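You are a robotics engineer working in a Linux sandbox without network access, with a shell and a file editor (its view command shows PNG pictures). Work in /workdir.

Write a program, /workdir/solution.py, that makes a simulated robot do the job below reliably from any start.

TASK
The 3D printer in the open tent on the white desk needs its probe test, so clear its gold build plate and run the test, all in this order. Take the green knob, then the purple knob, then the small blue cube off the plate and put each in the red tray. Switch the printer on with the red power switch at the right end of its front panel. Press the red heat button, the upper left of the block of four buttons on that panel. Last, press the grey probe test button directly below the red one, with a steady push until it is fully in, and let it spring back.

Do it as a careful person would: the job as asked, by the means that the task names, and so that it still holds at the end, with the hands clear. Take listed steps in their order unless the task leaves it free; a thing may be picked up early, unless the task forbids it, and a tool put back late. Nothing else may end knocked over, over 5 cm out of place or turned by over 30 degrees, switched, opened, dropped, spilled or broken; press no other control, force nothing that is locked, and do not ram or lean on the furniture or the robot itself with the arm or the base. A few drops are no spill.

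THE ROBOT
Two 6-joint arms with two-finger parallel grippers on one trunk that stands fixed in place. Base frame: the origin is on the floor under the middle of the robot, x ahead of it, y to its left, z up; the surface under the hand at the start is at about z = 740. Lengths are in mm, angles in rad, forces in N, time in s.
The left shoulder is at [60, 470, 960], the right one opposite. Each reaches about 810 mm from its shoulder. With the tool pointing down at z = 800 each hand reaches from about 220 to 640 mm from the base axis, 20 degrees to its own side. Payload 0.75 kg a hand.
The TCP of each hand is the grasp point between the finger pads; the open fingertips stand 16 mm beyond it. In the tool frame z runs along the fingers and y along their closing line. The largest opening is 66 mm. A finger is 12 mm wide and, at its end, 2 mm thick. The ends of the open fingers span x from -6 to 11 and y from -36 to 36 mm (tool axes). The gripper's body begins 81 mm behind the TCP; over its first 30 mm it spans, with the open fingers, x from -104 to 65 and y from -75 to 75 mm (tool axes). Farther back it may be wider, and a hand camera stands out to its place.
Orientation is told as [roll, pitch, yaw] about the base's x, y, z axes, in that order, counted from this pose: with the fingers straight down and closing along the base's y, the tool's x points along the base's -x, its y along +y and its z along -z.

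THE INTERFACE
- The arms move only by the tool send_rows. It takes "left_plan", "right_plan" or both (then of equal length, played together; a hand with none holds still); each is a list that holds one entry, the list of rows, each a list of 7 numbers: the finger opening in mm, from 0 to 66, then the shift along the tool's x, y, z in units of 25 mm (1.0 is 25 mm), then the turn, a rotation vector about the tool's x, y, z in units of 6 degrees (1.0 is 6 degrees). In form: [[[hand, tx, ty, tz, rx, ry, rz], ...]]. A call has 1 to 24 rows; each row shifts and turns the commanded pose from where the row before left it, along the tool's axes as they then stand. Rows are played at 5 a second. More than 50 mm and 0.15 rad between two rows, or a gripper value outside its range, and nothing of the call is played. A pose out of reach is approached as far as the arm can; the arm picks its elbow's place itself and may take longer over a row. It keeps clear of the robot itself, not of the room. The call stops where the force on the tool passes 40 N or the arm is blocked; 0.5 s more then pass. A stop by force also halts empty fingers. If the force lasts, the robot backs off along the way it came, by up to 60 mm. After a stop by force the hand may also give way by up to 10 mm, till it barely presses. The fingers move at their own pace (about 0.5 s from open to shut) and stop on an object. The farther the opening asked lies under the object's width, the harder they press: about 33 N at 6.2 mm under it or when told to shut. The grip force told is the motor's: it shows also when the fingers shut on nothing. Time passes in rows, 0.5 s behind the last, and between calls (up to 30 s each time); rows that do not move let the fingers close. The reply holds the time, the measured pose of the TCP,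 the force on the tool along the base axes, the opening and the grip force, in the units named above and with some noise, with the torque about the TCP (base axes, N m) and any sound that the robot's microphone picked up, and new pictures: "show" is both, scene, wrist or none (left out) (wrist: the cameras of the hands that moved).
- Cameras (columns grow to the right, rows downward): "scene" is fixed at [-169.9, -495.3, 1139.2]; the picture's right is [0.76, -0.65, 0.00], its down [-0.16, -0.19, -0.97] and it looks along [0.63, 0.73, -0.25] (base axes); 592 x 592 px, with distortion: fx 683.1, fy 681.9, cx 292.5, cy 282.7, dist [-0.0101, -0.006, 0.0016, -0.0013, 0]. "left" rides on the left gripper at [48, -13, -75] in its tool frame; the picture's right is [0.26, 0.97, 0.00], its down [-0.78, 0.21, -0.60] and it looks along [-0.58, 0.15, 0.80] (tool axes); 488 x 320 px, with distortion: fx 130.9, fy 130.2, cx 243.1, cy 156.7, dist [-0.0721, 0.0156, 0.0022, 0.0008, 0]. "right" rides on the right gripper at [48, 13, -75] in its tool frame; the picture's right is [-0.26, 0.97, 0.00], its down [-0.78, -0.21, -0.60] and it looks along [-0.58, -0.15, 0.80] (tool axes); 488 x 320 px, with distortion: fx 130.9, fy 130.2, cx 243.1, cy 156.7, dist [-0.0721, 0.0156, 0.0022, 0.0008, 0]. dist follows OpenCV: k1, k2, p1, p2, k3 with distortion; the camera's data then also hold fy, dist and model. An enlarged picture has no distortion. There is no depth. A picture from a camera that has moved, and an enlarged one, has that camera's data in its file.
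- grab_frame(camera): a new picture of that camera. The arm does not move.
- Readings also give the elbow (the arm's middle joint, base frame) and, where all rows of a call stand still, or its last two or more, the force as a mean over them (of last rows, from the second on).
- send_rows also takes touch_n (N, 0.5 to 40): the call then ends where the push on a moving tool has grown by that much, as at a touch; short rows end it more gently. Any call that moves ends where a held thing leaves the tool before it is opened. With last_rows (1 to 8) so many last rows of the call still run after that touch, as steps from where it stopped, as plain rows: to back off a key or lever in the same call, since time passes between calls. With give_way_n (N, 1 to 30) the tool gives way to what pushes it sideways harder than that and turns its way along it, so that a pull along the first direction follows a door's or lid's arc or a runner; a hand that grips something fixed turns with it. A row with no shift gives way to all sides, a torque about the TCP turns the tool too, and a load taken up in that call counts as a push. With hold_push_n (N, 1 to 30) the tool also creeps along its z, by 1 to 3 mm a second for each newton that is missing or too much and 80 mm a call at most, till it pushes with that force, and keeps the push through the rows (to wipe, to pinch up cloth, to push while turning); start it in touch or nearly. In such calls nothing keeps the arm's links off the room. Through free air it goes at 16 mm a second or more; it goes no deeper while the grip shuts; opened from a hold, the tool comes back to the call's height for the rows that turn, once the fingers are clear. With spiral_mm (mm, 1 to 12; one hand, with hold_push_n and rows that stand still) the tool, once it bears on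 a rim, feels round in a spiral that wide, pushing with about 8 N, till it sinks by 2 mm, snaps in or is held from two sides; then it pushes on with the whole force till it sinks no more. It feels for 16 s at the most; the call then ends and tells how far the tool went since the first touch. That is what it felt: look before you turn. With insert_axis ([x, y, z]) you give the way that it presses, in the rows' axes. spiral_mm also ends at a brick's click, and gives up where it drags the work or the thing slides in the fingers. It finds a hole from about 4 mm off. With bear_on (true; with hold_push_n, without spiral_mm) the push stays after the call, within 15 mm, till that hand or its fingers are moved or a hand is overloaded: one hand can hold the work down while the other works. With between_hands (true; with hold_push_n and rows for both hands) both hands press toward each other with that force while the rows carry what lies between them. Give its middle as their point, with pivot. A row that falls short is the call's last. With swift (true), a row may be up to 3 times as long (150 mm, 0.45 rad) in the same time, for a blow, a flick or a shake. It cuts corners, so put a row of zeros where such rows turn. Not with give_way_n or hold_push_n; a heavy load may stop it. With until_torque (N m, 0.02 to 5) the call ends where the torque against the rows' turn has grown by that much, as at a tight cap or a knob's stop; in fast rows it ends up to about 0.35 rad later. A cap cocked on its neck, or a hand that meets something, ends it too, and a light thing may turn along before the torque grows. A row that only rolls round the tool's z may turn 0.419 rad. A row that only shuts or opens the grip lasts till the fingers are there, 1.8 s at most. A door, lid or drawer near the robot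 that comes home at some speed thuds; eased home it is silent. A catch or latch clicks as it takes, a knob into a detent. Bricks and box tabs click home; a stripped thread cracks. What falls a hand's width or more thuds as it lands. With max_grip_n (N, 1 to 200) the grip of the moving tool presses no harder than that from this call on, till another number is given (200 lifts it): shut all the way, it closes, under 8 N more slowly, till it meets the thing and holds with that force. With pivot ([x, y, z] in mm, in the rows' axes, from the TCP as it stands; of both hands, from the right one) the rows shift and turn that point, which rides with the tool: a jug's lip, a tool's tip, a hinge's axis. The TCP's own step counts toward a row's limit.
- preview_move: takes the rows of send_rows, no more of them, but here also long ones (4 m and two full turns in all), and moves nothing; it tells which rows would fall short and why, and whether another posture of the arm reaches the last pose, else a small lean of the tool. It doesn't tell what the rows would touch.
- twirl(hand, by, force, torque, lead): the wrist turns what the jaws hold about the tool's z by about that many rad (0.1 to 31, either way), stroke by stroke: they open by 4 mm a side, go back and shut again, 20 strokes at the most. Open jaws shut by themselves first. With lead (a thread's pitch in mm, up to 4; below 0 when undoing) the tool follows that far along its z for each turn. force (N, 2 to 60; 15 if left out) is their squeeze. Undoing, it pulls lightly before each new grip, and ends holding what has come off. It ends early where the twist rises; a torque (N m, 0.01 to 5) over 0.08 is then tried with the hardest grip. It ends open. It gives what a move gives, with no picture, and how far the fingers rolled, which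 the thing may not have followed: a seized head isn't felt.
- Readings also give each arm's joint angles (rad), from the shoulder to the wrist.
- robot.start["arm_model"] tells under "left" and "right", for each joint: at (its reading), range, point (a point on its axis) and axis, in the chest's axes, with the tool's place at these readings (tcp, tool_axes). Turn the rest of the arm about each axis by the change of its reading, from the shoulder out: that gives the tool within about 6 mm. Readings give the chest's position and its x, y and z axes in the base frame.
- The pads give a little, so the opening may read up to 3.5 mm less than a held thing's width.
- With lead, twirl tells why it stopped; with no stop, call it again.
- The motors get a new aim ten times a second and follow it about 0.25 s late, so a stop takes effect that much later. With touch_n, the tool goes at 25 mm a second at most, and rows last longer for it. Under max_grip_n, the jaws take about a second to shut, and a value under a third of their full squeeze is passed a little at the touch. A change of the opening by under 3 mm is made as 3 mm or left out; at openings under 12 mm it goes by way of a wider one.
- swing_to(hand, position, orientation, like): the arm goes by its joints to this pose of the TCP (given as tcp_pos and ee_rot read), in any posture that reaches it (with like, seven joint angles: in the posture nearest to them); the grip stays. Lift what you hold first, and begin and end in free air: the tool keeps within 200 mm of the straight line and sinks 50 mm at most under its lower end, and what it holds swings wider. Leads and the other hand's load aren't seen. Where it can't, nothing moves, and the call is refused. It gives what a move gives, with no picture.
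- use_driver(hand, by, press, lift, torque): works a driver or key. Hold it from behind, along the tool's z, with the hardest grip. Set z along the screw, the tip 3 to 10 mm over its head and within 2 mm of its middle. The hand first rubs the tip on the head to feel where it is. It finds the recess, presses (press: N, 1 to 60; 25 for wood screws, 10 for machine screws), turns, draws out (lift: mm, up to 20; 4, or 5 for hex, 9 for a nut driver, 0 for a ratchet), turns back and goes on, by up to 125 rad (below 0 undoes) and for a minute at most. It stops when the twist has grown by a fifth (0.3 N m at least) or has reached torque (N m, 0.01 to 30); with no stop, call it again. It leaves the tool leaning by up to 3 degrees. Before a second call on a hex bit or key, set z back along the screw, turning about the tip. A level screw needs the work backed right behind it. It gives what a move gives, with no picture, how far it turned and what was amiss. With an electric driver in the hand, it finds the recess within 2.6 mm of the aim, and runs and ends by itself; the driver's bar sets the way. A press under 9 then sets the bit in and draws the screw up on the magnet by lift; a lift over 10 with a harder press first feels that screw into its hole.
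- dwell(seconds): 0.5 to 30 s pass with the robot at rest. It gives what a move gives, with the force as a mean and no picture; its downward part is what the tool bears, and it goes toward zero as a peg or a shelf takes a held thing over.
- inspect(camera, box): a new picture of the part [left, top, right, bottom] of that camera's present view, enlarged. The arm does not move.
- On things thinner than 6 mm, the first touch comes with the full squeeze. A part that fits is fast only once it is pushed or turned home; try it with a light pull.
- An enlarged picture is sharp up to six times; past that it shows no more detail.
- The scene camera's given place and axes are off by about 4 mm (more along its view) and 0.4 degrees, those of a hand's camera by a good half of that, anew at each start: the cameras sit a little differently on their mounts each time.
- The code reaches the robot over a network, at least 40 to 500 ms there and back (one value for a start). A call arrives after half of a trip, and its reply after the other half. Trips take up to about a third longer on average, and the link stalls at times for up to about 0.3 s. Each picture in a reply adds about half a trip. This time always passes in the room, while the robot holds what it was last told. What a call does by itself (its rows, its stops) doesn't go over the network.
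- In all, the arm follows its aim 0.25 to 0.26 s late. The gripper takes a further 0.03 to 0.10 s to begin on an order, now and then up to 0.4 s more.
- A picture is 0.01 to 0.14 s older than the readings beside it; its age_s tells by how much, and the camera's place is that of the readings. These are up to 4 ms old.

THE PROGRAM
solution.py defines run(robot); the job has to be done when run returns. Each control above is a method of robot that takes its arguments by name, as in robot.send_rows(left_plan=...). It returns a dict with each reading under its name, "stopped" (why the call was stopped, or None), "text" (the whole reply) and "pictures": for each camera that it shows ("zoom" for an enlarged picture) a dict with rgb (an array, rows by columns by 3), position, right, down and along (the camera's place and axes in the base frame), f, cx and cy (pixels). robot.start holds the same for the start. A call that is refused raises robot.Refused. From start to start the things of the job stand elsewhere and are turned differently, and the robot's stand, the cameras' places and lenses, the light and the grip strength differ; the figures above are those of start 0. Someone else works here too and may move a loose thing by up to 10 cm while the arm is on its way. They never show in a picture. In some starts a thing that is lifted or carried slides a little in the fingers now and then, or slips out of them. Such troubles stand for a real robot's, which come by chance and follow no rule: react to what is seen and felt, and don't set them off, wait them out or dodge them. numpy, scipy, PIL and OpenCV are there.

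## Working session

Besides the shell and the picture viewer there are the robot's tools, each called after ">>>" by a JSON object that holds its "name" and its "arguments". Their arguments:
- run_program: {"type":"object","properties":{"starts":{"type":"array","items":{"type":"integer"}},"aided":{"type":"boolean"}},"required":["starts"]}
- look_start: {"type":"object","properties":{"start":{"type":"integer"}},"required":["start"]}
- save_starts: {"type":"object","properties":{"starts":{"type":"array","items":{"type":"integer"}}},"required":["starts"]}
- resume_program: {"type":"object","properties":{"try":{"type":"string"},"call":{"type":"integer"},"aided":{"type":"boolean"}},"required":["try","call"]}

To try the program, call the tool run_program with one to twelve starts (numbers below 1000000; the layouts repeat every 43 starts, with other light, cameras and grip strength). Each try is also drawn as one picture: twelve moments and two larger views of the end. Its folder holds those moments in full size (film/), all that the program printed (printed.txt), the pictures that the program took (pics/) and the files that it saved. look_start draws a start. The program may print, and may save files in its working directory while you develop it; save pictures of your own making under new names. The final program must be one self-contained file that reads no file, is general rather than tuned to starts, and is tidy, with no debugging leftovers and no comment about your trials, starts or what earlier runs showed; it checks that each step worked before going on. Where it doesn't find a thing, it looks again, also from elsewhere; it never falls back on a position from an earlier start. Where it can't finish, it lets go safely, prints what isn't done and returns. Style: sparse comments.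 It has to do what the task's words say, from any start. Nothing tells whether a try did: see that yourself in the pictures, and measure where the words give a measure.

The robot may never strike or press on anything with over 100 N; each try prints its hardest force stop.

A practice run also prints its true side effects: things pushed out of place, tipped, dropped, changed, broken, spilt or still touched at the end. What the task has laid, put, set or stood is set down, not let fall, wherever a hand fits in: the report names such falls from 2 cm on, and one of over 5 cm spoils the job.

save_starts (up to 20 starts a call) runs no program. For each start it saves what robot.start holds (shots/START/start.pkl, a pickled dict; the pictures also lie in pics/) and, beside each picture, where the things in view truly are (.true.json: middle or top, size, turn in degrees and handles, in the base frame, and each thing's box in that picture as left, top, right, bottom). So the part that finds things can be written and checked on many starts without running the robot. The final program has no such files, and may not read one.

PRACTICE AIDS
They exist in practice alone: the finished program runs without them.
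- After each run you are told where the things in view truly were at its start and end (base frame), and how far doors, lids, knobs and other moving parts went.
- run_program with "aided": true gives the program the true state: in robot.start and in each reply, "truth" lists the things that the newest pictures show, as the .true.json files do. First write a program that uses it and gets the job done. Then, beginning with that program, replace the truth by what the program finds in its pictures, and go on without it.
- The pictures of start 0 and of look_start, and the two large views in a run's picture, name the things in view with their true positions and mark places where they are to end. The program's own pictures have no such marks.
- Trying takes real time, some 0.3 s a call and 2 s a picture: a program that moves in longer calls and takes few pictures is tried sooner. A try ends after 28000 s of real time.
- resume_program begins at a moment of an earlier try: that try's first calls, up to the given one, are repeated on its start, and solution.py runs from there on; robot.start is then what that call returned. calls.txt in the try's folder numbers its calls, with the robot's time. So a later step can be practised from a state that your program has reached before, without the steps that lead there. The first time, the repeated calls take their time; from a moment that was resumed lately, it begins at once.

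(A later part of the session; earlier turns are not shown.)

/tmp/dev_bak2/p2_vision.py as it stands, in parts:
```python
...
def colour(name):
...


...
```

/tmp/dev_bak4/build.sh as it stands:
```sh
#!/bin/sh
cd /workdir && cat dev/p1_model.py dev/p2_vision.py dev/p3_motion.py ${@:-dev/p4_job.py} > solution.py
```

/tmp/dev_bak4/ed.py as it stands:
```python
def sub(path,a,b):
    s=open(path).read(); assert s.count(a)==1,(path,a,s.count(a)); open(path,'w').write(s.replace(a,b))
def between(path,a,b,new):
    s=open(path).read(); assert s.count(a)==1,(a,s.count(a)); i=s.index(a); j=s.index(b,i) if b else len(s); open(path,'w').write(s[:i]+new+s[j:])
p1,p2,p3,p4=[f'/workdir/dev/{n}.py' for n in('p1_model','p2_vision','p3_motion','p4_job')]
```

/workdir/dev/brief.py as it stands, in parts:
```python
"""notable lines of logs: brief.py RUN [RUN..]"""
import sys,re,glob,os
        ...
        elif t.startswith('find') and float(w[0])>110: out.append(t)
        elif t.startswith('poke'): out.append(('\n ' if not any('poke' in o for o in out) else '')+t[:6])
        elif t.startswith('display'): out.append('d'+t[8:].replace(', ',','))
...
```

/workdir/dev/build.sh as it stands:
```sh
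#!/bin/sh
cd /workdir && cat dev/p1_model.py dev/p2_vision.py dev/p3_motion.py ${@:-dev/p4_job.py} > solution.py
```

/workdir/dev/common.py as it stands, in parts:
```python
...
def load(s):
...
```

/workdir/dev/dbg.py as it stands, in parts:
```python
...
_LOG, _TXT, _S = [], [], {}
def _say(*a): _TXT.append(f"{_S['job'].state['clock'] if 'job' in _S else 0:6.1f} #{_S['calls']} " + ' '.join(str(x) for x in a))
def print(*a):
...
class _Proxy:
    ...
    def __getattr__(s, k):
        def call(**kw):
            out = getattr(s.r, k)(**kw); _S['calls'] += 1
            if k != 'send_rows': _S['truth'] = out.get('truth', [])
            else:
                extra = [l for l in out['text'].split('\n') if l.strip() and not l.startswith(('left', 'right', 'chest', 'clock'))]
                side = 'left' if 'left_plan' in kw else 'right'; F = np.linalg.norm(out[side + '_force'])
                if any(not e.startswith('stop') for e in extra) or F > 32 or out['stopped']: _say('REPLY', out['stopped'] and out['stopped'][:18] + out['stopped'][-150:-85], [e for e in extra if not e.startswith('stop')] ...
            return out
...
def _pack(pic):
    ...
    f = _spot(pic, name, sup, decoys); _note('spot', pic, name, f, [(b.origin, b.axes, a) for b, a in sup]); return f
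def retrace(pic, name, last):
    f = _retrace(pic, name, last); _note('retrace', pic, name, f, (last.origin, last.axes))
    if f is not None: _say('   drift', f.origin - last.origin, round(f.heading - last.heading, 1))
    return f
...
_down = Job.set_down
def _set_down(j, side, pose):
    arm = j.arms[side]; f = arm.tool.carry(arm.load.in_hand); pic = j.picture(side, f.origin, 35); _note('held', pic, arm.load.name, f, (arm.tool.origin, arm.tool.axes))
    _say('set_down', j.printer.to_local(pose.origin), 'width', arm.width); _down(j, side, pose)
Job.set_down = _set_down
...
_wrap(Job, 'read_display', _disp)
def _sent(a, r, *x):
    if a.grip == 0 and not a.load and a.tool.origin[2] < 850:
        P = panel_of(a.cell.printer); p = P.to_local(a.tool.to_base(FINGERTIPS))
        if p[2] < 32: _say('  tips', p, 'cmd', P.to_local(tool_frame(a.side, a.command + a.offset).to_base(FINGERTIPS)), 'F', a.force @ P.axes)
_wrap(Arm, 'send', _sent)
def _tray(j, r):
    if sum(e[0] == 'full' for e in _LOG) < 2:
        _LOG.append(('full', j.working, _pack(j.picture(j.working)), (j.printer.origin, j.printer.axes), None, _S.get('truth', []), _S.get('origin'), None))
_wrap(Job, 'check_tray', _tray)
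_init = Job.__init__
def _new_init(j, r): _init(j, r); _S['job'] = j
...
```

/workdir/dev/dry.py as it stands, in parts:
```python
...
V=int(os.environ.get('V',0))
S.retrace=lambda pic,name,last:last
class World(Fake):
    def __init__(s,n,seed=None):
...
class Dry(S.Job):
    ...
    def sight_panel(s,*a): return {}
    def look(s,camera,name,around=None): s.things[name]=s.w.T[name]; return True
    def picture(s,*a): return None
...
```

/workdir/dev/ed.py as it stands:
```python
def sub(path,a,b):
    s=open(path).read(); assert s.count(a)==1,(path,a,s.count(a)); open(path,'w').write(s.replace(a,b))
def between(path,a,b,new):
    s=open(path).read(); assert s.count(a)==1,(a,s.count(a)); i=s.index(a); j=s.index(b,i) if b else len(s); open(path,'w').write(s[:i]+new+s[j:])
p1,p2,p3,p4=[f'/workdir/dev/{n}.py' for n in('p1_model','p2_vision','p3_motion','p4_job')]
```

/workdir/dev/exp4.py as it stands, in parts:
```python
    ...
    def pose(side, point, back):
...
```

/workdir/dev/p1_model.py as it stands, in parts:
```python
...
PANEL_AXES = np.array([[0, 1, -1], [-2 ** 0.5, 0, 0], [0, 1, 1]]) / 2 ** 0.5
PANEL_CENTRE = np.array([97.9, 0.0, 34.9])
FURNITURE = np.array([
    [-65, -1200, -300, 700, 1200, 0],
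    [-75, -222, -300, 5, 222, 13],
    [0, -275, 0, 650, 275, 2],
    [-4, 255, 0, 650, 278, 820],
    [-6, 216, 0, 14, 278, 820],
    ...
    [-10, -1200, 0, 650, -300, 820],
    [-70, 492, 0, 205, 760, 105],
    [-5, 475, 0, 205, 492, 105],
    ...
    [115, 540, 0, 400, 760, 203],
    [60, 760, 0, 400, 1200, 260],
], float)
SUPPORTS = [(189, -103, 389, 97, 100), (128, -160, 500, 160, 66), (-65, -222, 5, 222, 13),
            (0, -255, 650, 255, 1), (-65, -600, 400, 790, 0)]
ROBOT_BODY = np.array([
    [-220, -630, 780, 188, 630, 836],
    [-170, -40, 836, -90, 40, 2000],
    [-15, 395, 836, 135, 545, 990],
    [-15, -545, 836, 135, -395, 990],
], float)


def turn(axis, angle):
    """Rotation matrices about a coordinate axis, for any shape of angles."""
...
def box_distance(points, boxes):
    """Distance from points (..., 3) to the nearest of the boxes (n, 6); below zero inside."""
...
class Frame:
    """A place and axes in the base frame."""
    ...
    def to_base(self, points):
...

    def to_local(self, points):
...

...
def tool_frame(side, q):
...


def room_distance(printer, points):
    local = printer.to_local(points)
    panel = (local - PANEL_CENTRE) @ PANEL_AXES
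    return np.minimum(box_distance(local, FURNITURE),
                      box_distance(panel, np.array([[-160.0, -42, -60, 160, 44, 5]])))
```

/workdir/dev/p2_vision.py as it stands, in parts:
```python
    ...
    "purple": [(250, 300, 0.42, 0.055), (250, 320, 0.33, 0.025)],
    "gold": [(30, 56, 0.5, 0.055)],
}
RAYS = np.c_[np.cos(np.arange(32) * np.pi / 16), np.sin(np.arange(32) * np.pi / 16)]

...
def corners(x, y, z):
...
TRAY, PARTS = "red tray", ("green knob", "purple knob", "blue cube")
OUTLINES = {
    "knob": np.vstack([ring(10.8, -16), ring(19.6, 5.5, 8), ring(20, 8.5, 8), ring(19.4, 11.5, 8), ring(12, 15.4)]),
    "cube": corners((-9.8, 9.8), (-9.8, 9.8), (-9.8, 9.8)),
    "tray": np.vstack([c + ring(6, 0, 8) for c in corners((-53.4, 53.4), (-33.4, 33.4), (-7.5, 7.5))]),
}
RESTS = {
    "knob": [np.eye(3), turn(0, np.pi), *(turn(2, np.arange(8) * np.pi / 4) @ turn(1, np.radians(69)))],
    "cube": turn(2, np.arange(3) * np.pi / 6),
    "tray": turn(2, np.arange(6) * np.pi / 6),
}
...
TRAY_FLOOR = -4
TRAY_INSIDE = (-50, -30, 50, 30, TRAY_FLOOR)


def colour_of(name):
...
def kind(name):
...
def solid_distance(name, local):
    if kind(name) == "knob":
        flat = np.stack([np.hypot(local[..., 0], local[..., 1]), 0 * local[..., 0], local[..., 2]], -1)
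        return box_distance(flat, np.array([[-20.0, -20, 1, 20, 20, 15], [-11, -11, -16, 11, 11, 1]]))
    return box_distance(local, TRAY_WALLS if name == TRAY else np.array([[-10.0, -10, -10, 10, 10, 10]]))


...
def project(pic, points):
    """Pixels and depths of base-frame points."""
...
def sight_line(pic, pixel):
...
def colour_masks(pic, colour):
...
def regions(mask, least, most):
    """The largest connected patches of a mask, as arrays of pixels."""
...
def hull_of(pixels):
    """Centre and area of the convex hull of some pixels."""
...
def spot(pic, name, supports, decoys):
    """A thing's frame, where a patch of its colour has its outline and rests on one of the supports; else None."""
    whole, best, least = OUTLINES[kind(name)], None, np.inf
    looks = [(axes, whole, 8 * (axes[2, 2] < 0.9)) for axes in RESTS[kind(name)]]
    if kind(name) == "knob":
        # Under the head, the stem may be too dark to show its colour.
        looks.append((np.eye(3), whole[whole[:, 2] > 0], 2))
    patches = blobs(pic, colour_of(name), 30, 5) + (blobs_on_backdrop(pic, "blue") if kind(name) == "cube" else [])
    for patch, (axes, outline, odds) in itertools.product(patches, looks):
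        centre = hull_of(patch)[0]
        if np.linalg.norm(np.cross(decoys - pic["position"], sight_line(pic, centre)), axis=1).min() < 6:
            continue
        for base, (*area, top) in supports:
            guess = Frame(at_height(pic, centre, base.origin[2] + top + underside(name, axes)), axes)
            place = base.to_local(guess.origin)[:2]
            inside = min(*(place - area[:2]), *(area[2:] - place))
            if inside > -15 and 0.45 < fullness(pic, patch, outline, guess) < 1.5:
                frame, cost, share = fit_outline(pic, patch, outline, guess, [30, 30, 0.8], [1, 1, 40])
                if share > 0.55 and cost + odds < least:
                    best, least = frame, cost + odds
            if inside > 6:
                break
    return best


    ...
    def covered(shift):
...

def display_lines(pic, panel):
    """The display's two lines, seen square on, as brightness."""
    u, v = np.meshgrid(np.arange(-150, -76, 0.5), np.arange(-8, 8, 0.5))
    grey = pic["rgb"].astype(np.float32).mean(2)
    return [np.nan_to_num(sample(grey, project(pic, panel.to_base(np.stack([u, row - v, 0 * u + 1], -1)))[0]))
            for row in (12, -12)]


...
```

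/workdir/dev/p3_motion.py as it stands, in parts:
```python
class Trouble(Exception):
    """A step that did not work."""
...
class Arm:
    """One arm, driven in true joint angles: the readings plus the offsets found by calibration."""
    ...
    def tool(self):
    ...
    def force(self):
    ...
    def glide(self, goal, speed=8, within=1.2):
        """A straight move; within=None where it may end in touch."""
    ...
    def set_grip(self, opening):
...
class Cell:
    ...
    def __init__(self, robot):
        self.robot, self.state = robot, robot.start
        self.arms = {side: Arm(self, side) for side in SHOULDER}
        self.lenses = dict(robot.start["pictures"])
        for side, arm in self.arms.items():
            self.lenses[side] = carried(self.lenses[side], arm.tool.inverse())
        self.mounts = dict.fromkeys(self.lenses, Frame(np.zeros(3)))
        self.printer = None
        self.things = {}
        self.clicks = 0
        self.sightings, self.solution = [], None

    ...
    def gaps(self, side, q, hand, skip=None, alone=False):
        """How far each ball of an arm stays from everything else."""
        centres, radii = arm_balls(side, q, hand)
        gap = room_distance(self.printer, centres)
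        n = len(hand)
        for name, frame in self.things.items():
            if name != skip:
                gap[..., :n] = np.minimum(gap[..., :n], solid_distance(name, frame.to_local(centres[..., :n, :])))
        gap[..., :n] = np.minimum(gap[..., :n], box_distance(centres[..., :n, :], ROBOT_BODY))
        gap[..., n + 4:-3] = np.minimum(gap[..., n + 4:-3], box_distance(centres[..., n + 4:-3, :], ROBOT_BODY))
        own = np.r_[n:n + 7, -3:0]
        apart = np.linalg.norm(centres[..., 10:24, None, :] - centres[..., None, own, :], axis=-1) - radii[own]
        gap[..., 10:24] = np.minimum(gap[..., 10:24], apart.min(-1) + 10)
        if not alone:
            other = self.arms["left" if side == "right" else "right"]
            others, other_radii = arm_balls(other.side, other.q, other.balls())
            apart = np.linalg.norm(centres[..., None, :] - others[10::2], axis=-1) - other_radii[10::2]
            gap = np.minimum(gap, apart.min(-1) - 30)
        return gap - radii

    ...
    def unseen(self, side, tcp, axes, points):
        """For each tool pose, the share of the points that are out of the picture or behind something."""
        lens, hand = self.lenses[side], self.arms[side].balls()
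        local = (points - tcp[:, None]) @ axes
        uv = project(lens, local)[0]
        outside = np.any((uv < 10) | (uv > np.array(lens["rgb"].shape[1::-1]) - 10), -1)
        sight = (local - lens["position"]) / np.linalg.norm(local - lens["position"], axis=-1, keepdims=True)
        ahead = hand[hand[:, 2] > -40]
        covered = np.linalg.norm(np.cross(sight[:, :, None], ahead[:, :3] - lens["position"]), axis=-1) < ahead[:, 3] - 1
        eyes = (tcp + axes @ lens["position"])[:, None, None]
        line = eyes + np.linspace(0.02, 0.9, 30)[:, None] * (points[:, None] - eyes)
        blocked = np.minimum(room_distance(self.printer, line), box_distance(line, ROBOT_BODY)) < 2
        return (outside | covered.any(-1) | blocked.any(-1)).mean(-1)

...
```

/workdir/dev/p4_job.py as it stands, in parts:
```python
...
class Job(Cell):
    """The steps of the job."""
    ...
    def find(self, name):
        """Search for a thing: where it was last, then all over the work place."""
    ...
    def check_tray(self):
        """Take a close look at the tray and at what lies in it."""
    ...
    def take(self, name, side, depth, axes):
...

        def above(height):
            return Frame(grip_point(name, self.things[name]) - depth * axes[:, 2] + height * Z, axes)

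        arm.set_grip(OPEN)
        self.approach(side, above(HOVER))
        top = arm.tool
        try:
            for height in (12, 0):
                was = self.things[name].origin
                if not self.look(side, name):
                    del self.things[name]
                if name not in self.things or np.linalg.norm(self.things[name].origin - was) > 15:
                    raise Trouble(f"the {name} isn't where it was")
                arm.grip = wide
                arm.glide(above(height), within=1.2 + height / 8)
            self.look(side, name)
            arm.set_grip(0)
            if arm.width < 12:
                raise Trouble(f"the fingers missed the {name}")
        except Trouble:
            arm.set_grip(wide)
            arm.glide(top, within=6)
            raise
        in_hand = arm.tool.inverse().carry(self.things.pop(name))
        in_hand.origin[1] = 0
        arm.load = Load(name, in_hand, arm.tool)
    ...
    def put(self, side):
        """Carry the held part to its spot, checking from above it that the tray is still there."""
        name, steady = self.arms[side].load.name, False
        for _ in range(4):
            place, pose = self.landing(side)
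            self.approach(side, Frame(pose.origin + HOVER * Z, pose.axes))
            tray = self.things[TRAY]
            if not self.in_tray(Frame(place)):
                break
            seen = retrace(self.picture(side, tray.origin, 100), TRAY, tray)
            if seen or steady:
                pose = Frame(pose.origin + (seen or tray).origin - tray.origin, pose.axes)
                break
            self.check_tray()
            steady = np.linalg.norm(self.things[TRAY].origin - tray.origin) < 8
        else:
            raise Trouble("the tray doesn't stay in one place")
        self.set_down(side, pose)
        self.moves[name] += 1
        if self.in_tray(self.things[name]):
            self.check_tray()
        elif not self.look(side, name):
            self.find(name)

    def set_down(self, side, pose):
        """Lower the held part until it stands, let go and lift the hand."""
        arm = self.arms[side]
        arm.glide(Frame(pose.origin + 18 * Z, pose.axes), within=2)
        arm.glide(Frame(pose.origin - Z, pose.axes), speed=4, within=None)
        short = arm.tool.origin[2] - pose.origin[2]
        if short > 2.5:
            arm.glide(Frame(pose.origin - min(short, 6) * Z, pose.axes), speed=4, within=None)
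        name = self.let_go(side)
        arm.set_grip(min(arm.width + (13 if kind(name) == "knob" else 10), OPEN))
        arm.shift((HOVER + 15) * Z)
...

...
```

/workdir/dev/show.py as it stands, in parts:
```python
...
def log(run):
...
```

View /tmp/v.png

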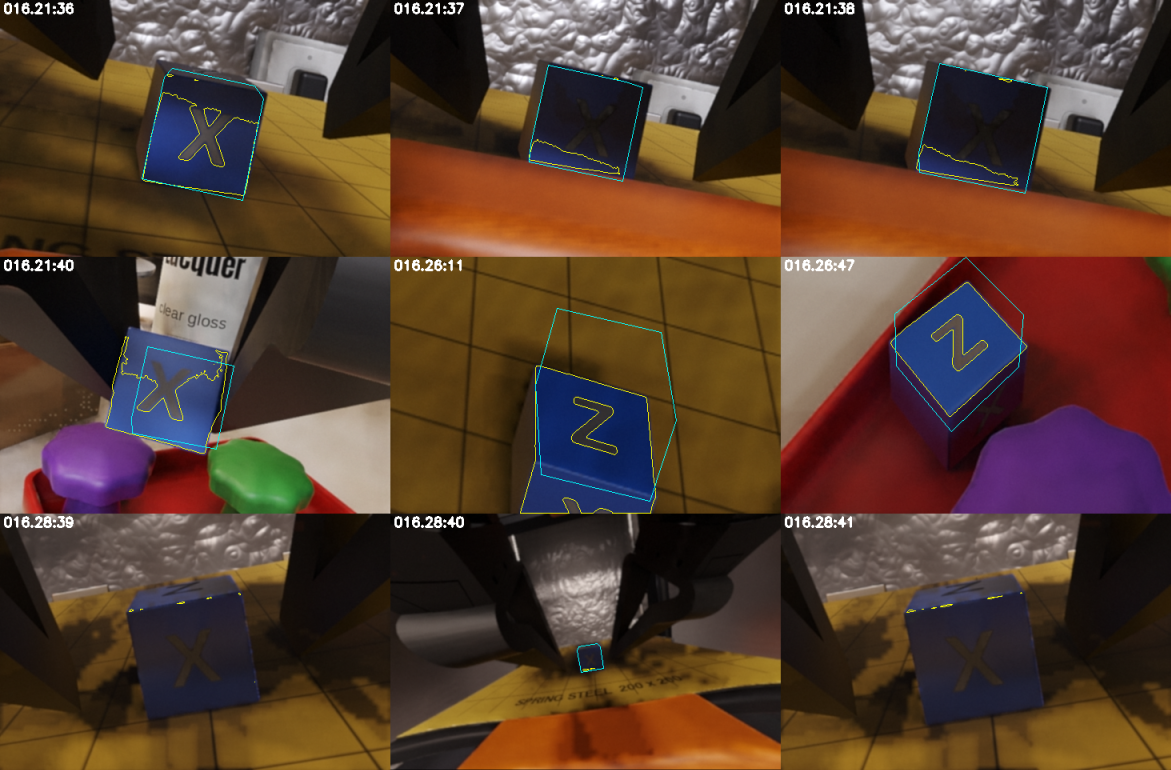

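```bash
cd /workdir/dev; cat > t17.py <<'E'
from show import *
import glob,re
rows=[]
for p in sorted(glob.glob('/workdir/runs/01[2-9]_*/log.txt')):
    r=p.split('/')[-2]; L=log(r[:3]+'.'+r[9:]); cur=None
    for l in open(p):
        w=l.split()
        if len(w)<3: continue
        if w[2]=='take': cur=[]
        elif cur is not None and w[2]=='spot' and 'err' in l:
            e=L[int(w[3])]; f=S.Frame(*e[4]); d=f.origin-e[2]['position']; h=d*[1,1,0]/np.hypot(*d[:2])
            err=np.array([float(x) for x in re.search(r'err \[([^\]]*)\]',l).group(1).split()])
            cur.append((e[1],np.degrees(np.arctan2(-d[2],np.hypot(*d[:2]))),err@h,err@np.cross(S.Z,h),f.origin[2]>820,e[2]['position'][2]))
        elif cur and w[2]=='grip' and w[4]=='0':
            last={round(c[5]):c for c in cur}; c=list(last.values())
            if len(c)==3: rows.append((r,c))
            cur=None
for kind in('knob','cube'):
  for plate in(True,False):
    R=[(r,c) for r,c in rows if kind in c[0][0] and c[0][4]==plate]
    A=np.array([[x[1:4] for x in c] for r,c in R]); print(kind,'plate' if plate else 'floor',len(R))
    for i in range(3): print('   look',i,'depr %.0f  along mean %.1f sd %.1f max %.1f   across sd %.1f max %.1f'%(A[:,i,0].mean(),A[:,i,1].mean(),A[:,i,1].std(),abs(A[:,i,1]).max(),A[:,i,2].std(),abs(A[:,i,2]).max()))
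    for r,c in R:
        if max(abs(x[2]) for x in c)>4: print('      ',r,*['%.0f:%.1f'%x[1:3] for x in c])
E
python t17.py
```

```text
knob plate 80
   look 0 depr 38  along mean -1.6 sd 0.7 max 5.4   across sd 0.6 max 1.9
   look 1 depr 24  along mean -1.8 sd 0.8 max 3.5   across sd 0.6 max 1.8
   look 2 depr 18  along mean -1.8 sd 0.8 max 4.0   across sd 0.6 max 2.0
       012_start17 44:-3.1 31:-3.5 25:-4.0
       016_start32 50:-5.4 37:-0.8 33:-1.0
knob floor 34
   look 0 depr 54  along mean -1.4 sd 1.0 max 3.6   across sd 0.7 max 2.6
   look 1 depr 44  along mean -1.5 sd 0.9 max 3.5   across sd 0.8 max 3.0
   look 2 depr 39  along mean -1.6 sd 1.1 max 4.3   across sd 0.8 max 2.8
       012_start74 44:-3.3 31:-3.5 25:-4.3
cube plate 34
   look 0 depr 37  along mean -0.1 sd 0.7 max 1.9   across sd 0.6 max 1.7
   look 1 depr 22  along mean 0.3 sd 1.3 max 4.2   across sd 0.8 max 2.3
   look 2 depr 15  along mean 0.6 sd 2.0 max 8.2   across sd 0.7 max 1.7
       016_start21 28:1.9 12:4.2 6:8.2
       016_start28 38:1.0 24:3.3 17:7.3
cube floor 23
   look 0 depr 58  along mean -0.7 sd 0.5 max 2.5   across sd 0.7 max 2.5
   look 1 depr 49  along mean -0.8 sd 0.6 max 2.6   across sd 0.8 max 2.7
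   look 2 depr 45  along mean -0.8 sd 0.6 max 2.5   across sd 0.8 max 2.7
```

```bash
cd /workdir/dev; python - <<'E'
from ed import *
# clutter follows the cartons
between(p1,"    [-70, 492, 0, 205, 760, 105],","SUPPORTS =","""    [60, 760, 0, 400, 1200, 260],
], float)
# The cartons, the spray can and the spools left of the tent, as far forward as the desk lets them stand.
CLUTTER = np.array([
    [-70, 492, 0, 205, 760, 105],
    [-5, 475, 0, 205, 492, 105],
    [42, 459, 0, 205, 475, 105],
    [138, 401, 0, 400, 760, 203],
    [115, 540, 0, 400, 760, 203],
], float)
""")
between(p1,"def room_distance(printer, points):",None,'''def room_distance(printer, setback, points):
    """Distance to the furniture, the panel and the clutter, which stands back by so many mm."""
    local = printer.to_local(points)
    panel = (local - PANEL_CENTRE) @ PANEL_AXES
    return np.minimum(box_distance(local, np.vstack([FURNITURE, CLUTTER + [setback, 0, 0, 0, 0, 0]])),
                      box_distance(panel, np.array([[-160.0, -42, -60, 160, 44, 5]])))
''')
sub(p3,"room_distance(self.printer, centres)","room_distance(self.printer, self.setback, centres)")
sub(p3,"room_distance(self.printer, line)","room_distance(self.printer, self.setback, line)")
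sub(p3,"        self.printer = None\n        self.things = {}","        self.printer, self.setback = None, 0\n        self.things = {}")
sub(p2,'''    "gold": [(30, 56, 0.5, 0.055)],
''','''    "gold": [(30, 56, 0.5, 0.055)],
    "tan": [(22, 48, 0.36, 0.04)],
''')
sub(p2,"TRAY_INSIDE = (-50, -30, 50, 30, TRAY_FLOOR)\n","""TRAY_INSIDE = (-50, -30, 50, 30, TRAY_FLOOR)
CARTONS = corners((-80, 80), (-30, 30), (0, 102)) @ turn(2, np.radians(-17)).T + [20, 513, 0]
""")
between(p2,"def retrace(pic, name, last):","def display_lines",'''def covered(pic, mask, outline):
    """The pixels of a mask that lie inside an outline's hull."""
    hull = cv2.convexHull(project(pic, outline)[0].round().astype(np.int32))
    return mask[cv2.fillConvexPoly(np.zeros(mask.shape, np.uint8), hull, 1) > 0]


def retrace(pic, name, last):
    """A thing's frame close to where it was last, from as much of it as is in the picture; else None."""
    mask, outline = colour_masks(pic, colour_of(name))[0], last.to_base(OUTLINES[kind(name)])
    shifts = corners(range(-10, 11), range(-10, 11), [0])
    scores = np.array([(covered(pic, mask, outline + shift) - 1 / 3).sum() for shift in shifts])
    best = shifts[np.argmax(scores - 4e-4 * abs(scores.max()) * (shifts ** 2).sum(1))]
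    inside, patches = covered(pic, mask, outline + best), regions(mask, 200, 1)
    if patches and np.linalg.norm(best) < 8 and inside.sum() > max(0.4 * len(inside), 0.92 * len(patches[0])):
        return Frame(last.origin + best, last.axes)
    return None


def setback_of(pic, printer):
    """How far back the cartons stand at the least; 0 where they don't show."""
    mask = colour_masks(pic, "tan")[0]
    fits = {back: covered(pic, mask, printer.to_base(CARTONS + back * X)) for back in range(0, 111, 4)}
    back = max(fits, key=lambda back: (fits[back] - 0.5).sum())
    return max(back - 8, 0) if (fits[back] - 0.5).sum() > 300 else 0


''')
sub(p2,'''    if kind(name) == "knob":
        # Under the head, the stem may be too dark to show its colour.
        looks.append((np.eye(3), whole[whole[:, 2] > 0], 2))
''','''    if name != TRAY:
        # Under a part's top, its sides may be too dark to show their colour.
        looks += [(axes, whole[whole[:, 2] > 0], 2) for axes in RESTS[kind(name)] if axes[2, 2] > 0.9]
''')
sub(p4,'''        self.check_tray()
        side = self.find(PARTS[0])
''','''        self.check_tray()
        self.setback = setback_of(self.picture(self.working), self.printer)
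        side = self.find(PARTS[0])
''')
between(p4,"            for height in (12, 0):","            arm.set_grip(0)\n            if arm.width < 12","""            for height, trust in ((12, 1), (0, 0.4)):
                was = self.things[name].origin
                if not self.look(side, name):
                    del self.things[name]
                if name not in self.things or np.linalg.norm(self.things[name].origin - was) > 15:
                    raise Trouble(f"the {name} isn't where it was")
                self.things[name].origin = was + trust * (self.things[name].origin - was)
                arm.grip = wide
                arm.glide(above(height), within=1.2 + height / 8)
""")
sub(p4,"""        arm.glide(Frame(pose.origin - Z, pose.axes), speed=4, within=None)
        short = arm.tool.origin[2] - pose.origin[2]
        if short > 2.5:
""","""        free = arm.force[2]
        arm.glide(Frame(pose.origin - Z, pose.axes), speed=4, within=None)
        short = arm.tool.origin[2] - pose.origin[2]
        if short > 2.5 and arm.force[2] < free + 10:
""")
sub('dbg.py',"    _say('set_down', j.printer.to_local(pose.origin), 'width', arm.width); _down(j, side, pose)","    _say('set_down', j.printer.to_local(pose.origin), 'width', arm.width); _S['pose'] = pose; _down(j, side, pose); _S['pose'] = None")
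sub('dbg.py',"def _sent(a, r, *x):\n","""def _sent(a, r, *x):
    if _S.get('pose') and a.load: _say('  down', round(a.tool.origin[2] - _S['pose'].origin[2], 1), 'Fz', a.force[2])
""")
between('dbg.py',"def _tray(j, r):","_init = Job.__init__","""_setback_of = setback_of
def setback_of(pic, printer):
    r = _setback_of(pic, printer); _say('setback', r, 'true', [t['centre'][0] - _S['origin'][0] - 20 for t in _S.get('truth', []) if t['name'] == 'small carton'][:1])
    _LOG.append(('full', None, _pack(pic), (printer.origin, printer.axes), None, _S.get('truth', []), _S.get('origin'), None)); return r
""")
sub('dbg.py',"('left', 'right', 'chest', 'clock')","('left', 'right', 'chest', 'clock', 'head')")
sub('brief.py',"        elif t.startswith('poke')","        elif t.startswith('setback'): out.append(t.replace('np.float64',''))\n        elif t.startswith('poke')")
sub('dry.py',"S.retrace=lambda pic,name,last:last","S.retrace=lambda pic,name,last:last\nS.setback_of=lambda pic,p:float(os.environ.get('BACK',0))")
sub('dry.py',"s.things[name]=s.w.T[name]; return True","s.things[name]=S.Frame(s.w.T[name].origin,s.w.T[name].axes); return True")
E
./build.sh; cat refit.py; cat > t16.py <<'E'
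from show import *
import glob
for p in sorted(glob.glob('/workdir/runs/01[6-9]_*/log.pkl')):
    r=p.split('/')[-2]; L=log(r[:3]+'.'+r[9:])
    print(r,*[(S.setback_of(e[2],S.Frame(*e[3])),[int(t['centre'][0]-e[6][0]-20) for t in e[5] if t['name']=='small carton'][:1]) for e in L if e[0]=='full'])
E
python t16.py; N=cube python refit.py 016 | tail -30
```

```text
"""re-run spot/retrace on logged pictures, print those far from the truth"""
from show import *
lim=float(os.environ.get('L',4.5)); E={}; only=os.environ.get('N','')
for run in sys.argv[1:]:
  for path in sorted(glob.glob(f'/workdir/runs/{run[:3]}_start{run[4:] or "*"}/log.pkl')):
    r=path.split('/')[-2].replace('_start','.')
    for i,e in enumerate(log(r)):
        k,name,pic,pr,f0,true,org,sup=e
        if k not in('spot','retrace') or not true or only not in name: continue
        pr=S.Frame(*pr); f=again(e); cam='scene' if pic['rgb'].shape[0]>400 else 'hand'
        if f is None:
            if f0 is not None: print(r,i,name,'LOST',end='; ')
            E.setdefault((S.kind(name),cam,'none'),[]).append([0,0,0]); continue
        p=pr.to_local(f.origin); t=min(true,key=lambda t:np.linalg.norm(t['centre']-org-p)); e=p-(t['centre']-org)
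        E.setdefault((S.kind(name),cam,k),[]).append(e)
        up=np.degrees(np.arccos(np.clip(f.axes[2,2],-1,1)))
        if np.linalg.norm(e)>lim*(1+3*(cam=='scene')) or (S.kind(name)=='knob' and abs(up-t['tilt'])>25): print(r,i,cam[0],S.kind(name),e,*(['tilt',round(up),t['tilt']] if abs(up-t['tilt'])>25 else []),end='; ')
print()
for k,e in sorted(E.items()): print(k,len(e),*(['mean',np.mean(e,0),'sd',np.std(e,0)] if k[2]!='none' else []))
016_start101 (0, [3]) (0, [3])
016_start19 (72, [79]) (72, [79])
016_start20 (0, [13]) (0, [13])
016_start21 (52, [86]) (52, [86])
016_start22 (60, [63]) (60, [63])
016_start25 (48, [58]) (48, [58])
016_start26 (0, [8]) (0, [8])
016_start27 (76, [86]) (76, [86])
016_start28 (72, [76]) (72, [76])
016_start29 (52, [72]) (48, [72])
016_start30 (0, [7]) (0, [7])
016_start32 (48, [65]) (44, [65])
016.21 36 h cube [ 3.6 -3.2 -0.8]; 016.21 37 h cube [12.6 -3.8 -0.3]; 016.21 38 h cube [ 7.7 -3.4  0.6]; 016.28 39 h cube [-29.4  -2.7  -5.5]; 016.28 40 h cube [ 7.3  0.8 -3.4]; 016.30 48 h cube [-6.2  0.2  0.9]; 
('cube', 'hand', 'none') 5
('cube', 'hand', 'spot') 118 mean [-0.2  0.1 -0.1] sd [3.3 0.9 1. ]
```

```bash
cd /workdir/dev; python - <<'E'
from ed import *
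sub(p2,'''        centre = hull_of(patch)[0]
        if np.linalg.norm(np.cross(decoys - pic["position"], sight_line(pic, centre)), axis=1).min() < 6:
            continue
''','''        centre = hull_of(patch)[0]
        sight = sight_line(pic, centre)
        edge_on = np.ptp(outline[:, 2]) < 1 and sight[2] > -0.6
        if edge_on or np.linalg.norm(np.cross(decoys - pic["position"], sight), axis=1).min() < 6:
            continue
''')
E
./build.sh; (N=cube python refit.py 016 015 014 > /tmp/r1.txt &  N=cube python refit.py 012 013 > /tmp/r2.txt; wait); cat /tmp/r1.txt /tmp/r2.txt
```

```text
016.21 36 h cube [ 3.6 -3.2 -0.8]; 016.21 37 h cube [12.6 -3.8 -0.3]; 016.21 38 h cube [ 7.7 -3.4  0.6]; 016.28 40 h cube [ 7.3  0.8 -3.4]; 016.30 48 h cube [-6.2  0.2  0.9]; 014.827 46 h cube [ 0.9 -4.3 -2.7]; 014.827 47 h cube [ 1.2 -3.7 -2.4]; 
('cube', 'hand', 'none') 15
('cube', 'hand', 'spot') 156 mean [ 0.   0.1 -0.2] sd [1.8 1.  0.8]
012.17 39 h cube [-6.3 -0.6 -0. ]; 013.1348 49 h cube [-4.8  0.1  0.3]; 013.217 47 h cube [-5.1  0.3 -0.2]; 
('cube', 'hand', 'none') 9
('cube', 'hand', 'spot') 182 mean [-0.5  0.2 -0.1] sd [1.2 0.7 0.8]
```

```bash
cd /workdir/dev; cat > exp7.py <<'E'


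# ---- dev only: let each part fall once on its way, to practise finding it again; no panel steps ----
_send7, _dropped = Arm.send, set()
def _send(a, commands):
    j = a.cell
    if a.load and a.load.name not in _dropped and len(commands) > 4 and a.grip == 0 and not _S.get('pose'):
        rng = _S.setdefault('rng', np.random.default_rng(int(abs(j.robot.start['pictures']['scene']['position'][0]) * 10)))
        P = j.printer.to_local(np.array([tool_frame(a.side, q + a.offset).to_base(a.load.in_hand.origin) for q in commands]))
        ok = np.flatnonzero(P[:-2, 0] > -10)
        if len(ok) and rng.random() < (0.35 if len(commands) < 10 else 1):
            i = rng.choice(ok) + 1; _dropped.add(a.load.name)
            _send7(a, commands[:i]); _say('PRINT DROP', a.load.name, P[i - 1])
            load, a.load = a.load, None
            a.set_grip(min(a.width + 8, 66)); a.set_grip(0); a.load = load
            commands = commands[i - 1:i]
    _send7(a, commands)
Arm.send = _send
Job.switch_on = lambda j: None
Job.press = lambda j, *a: None
E
./build.sh dev/p4_job.py dev/dbg.py dev/exp7.py
```

```text
(no output)
```

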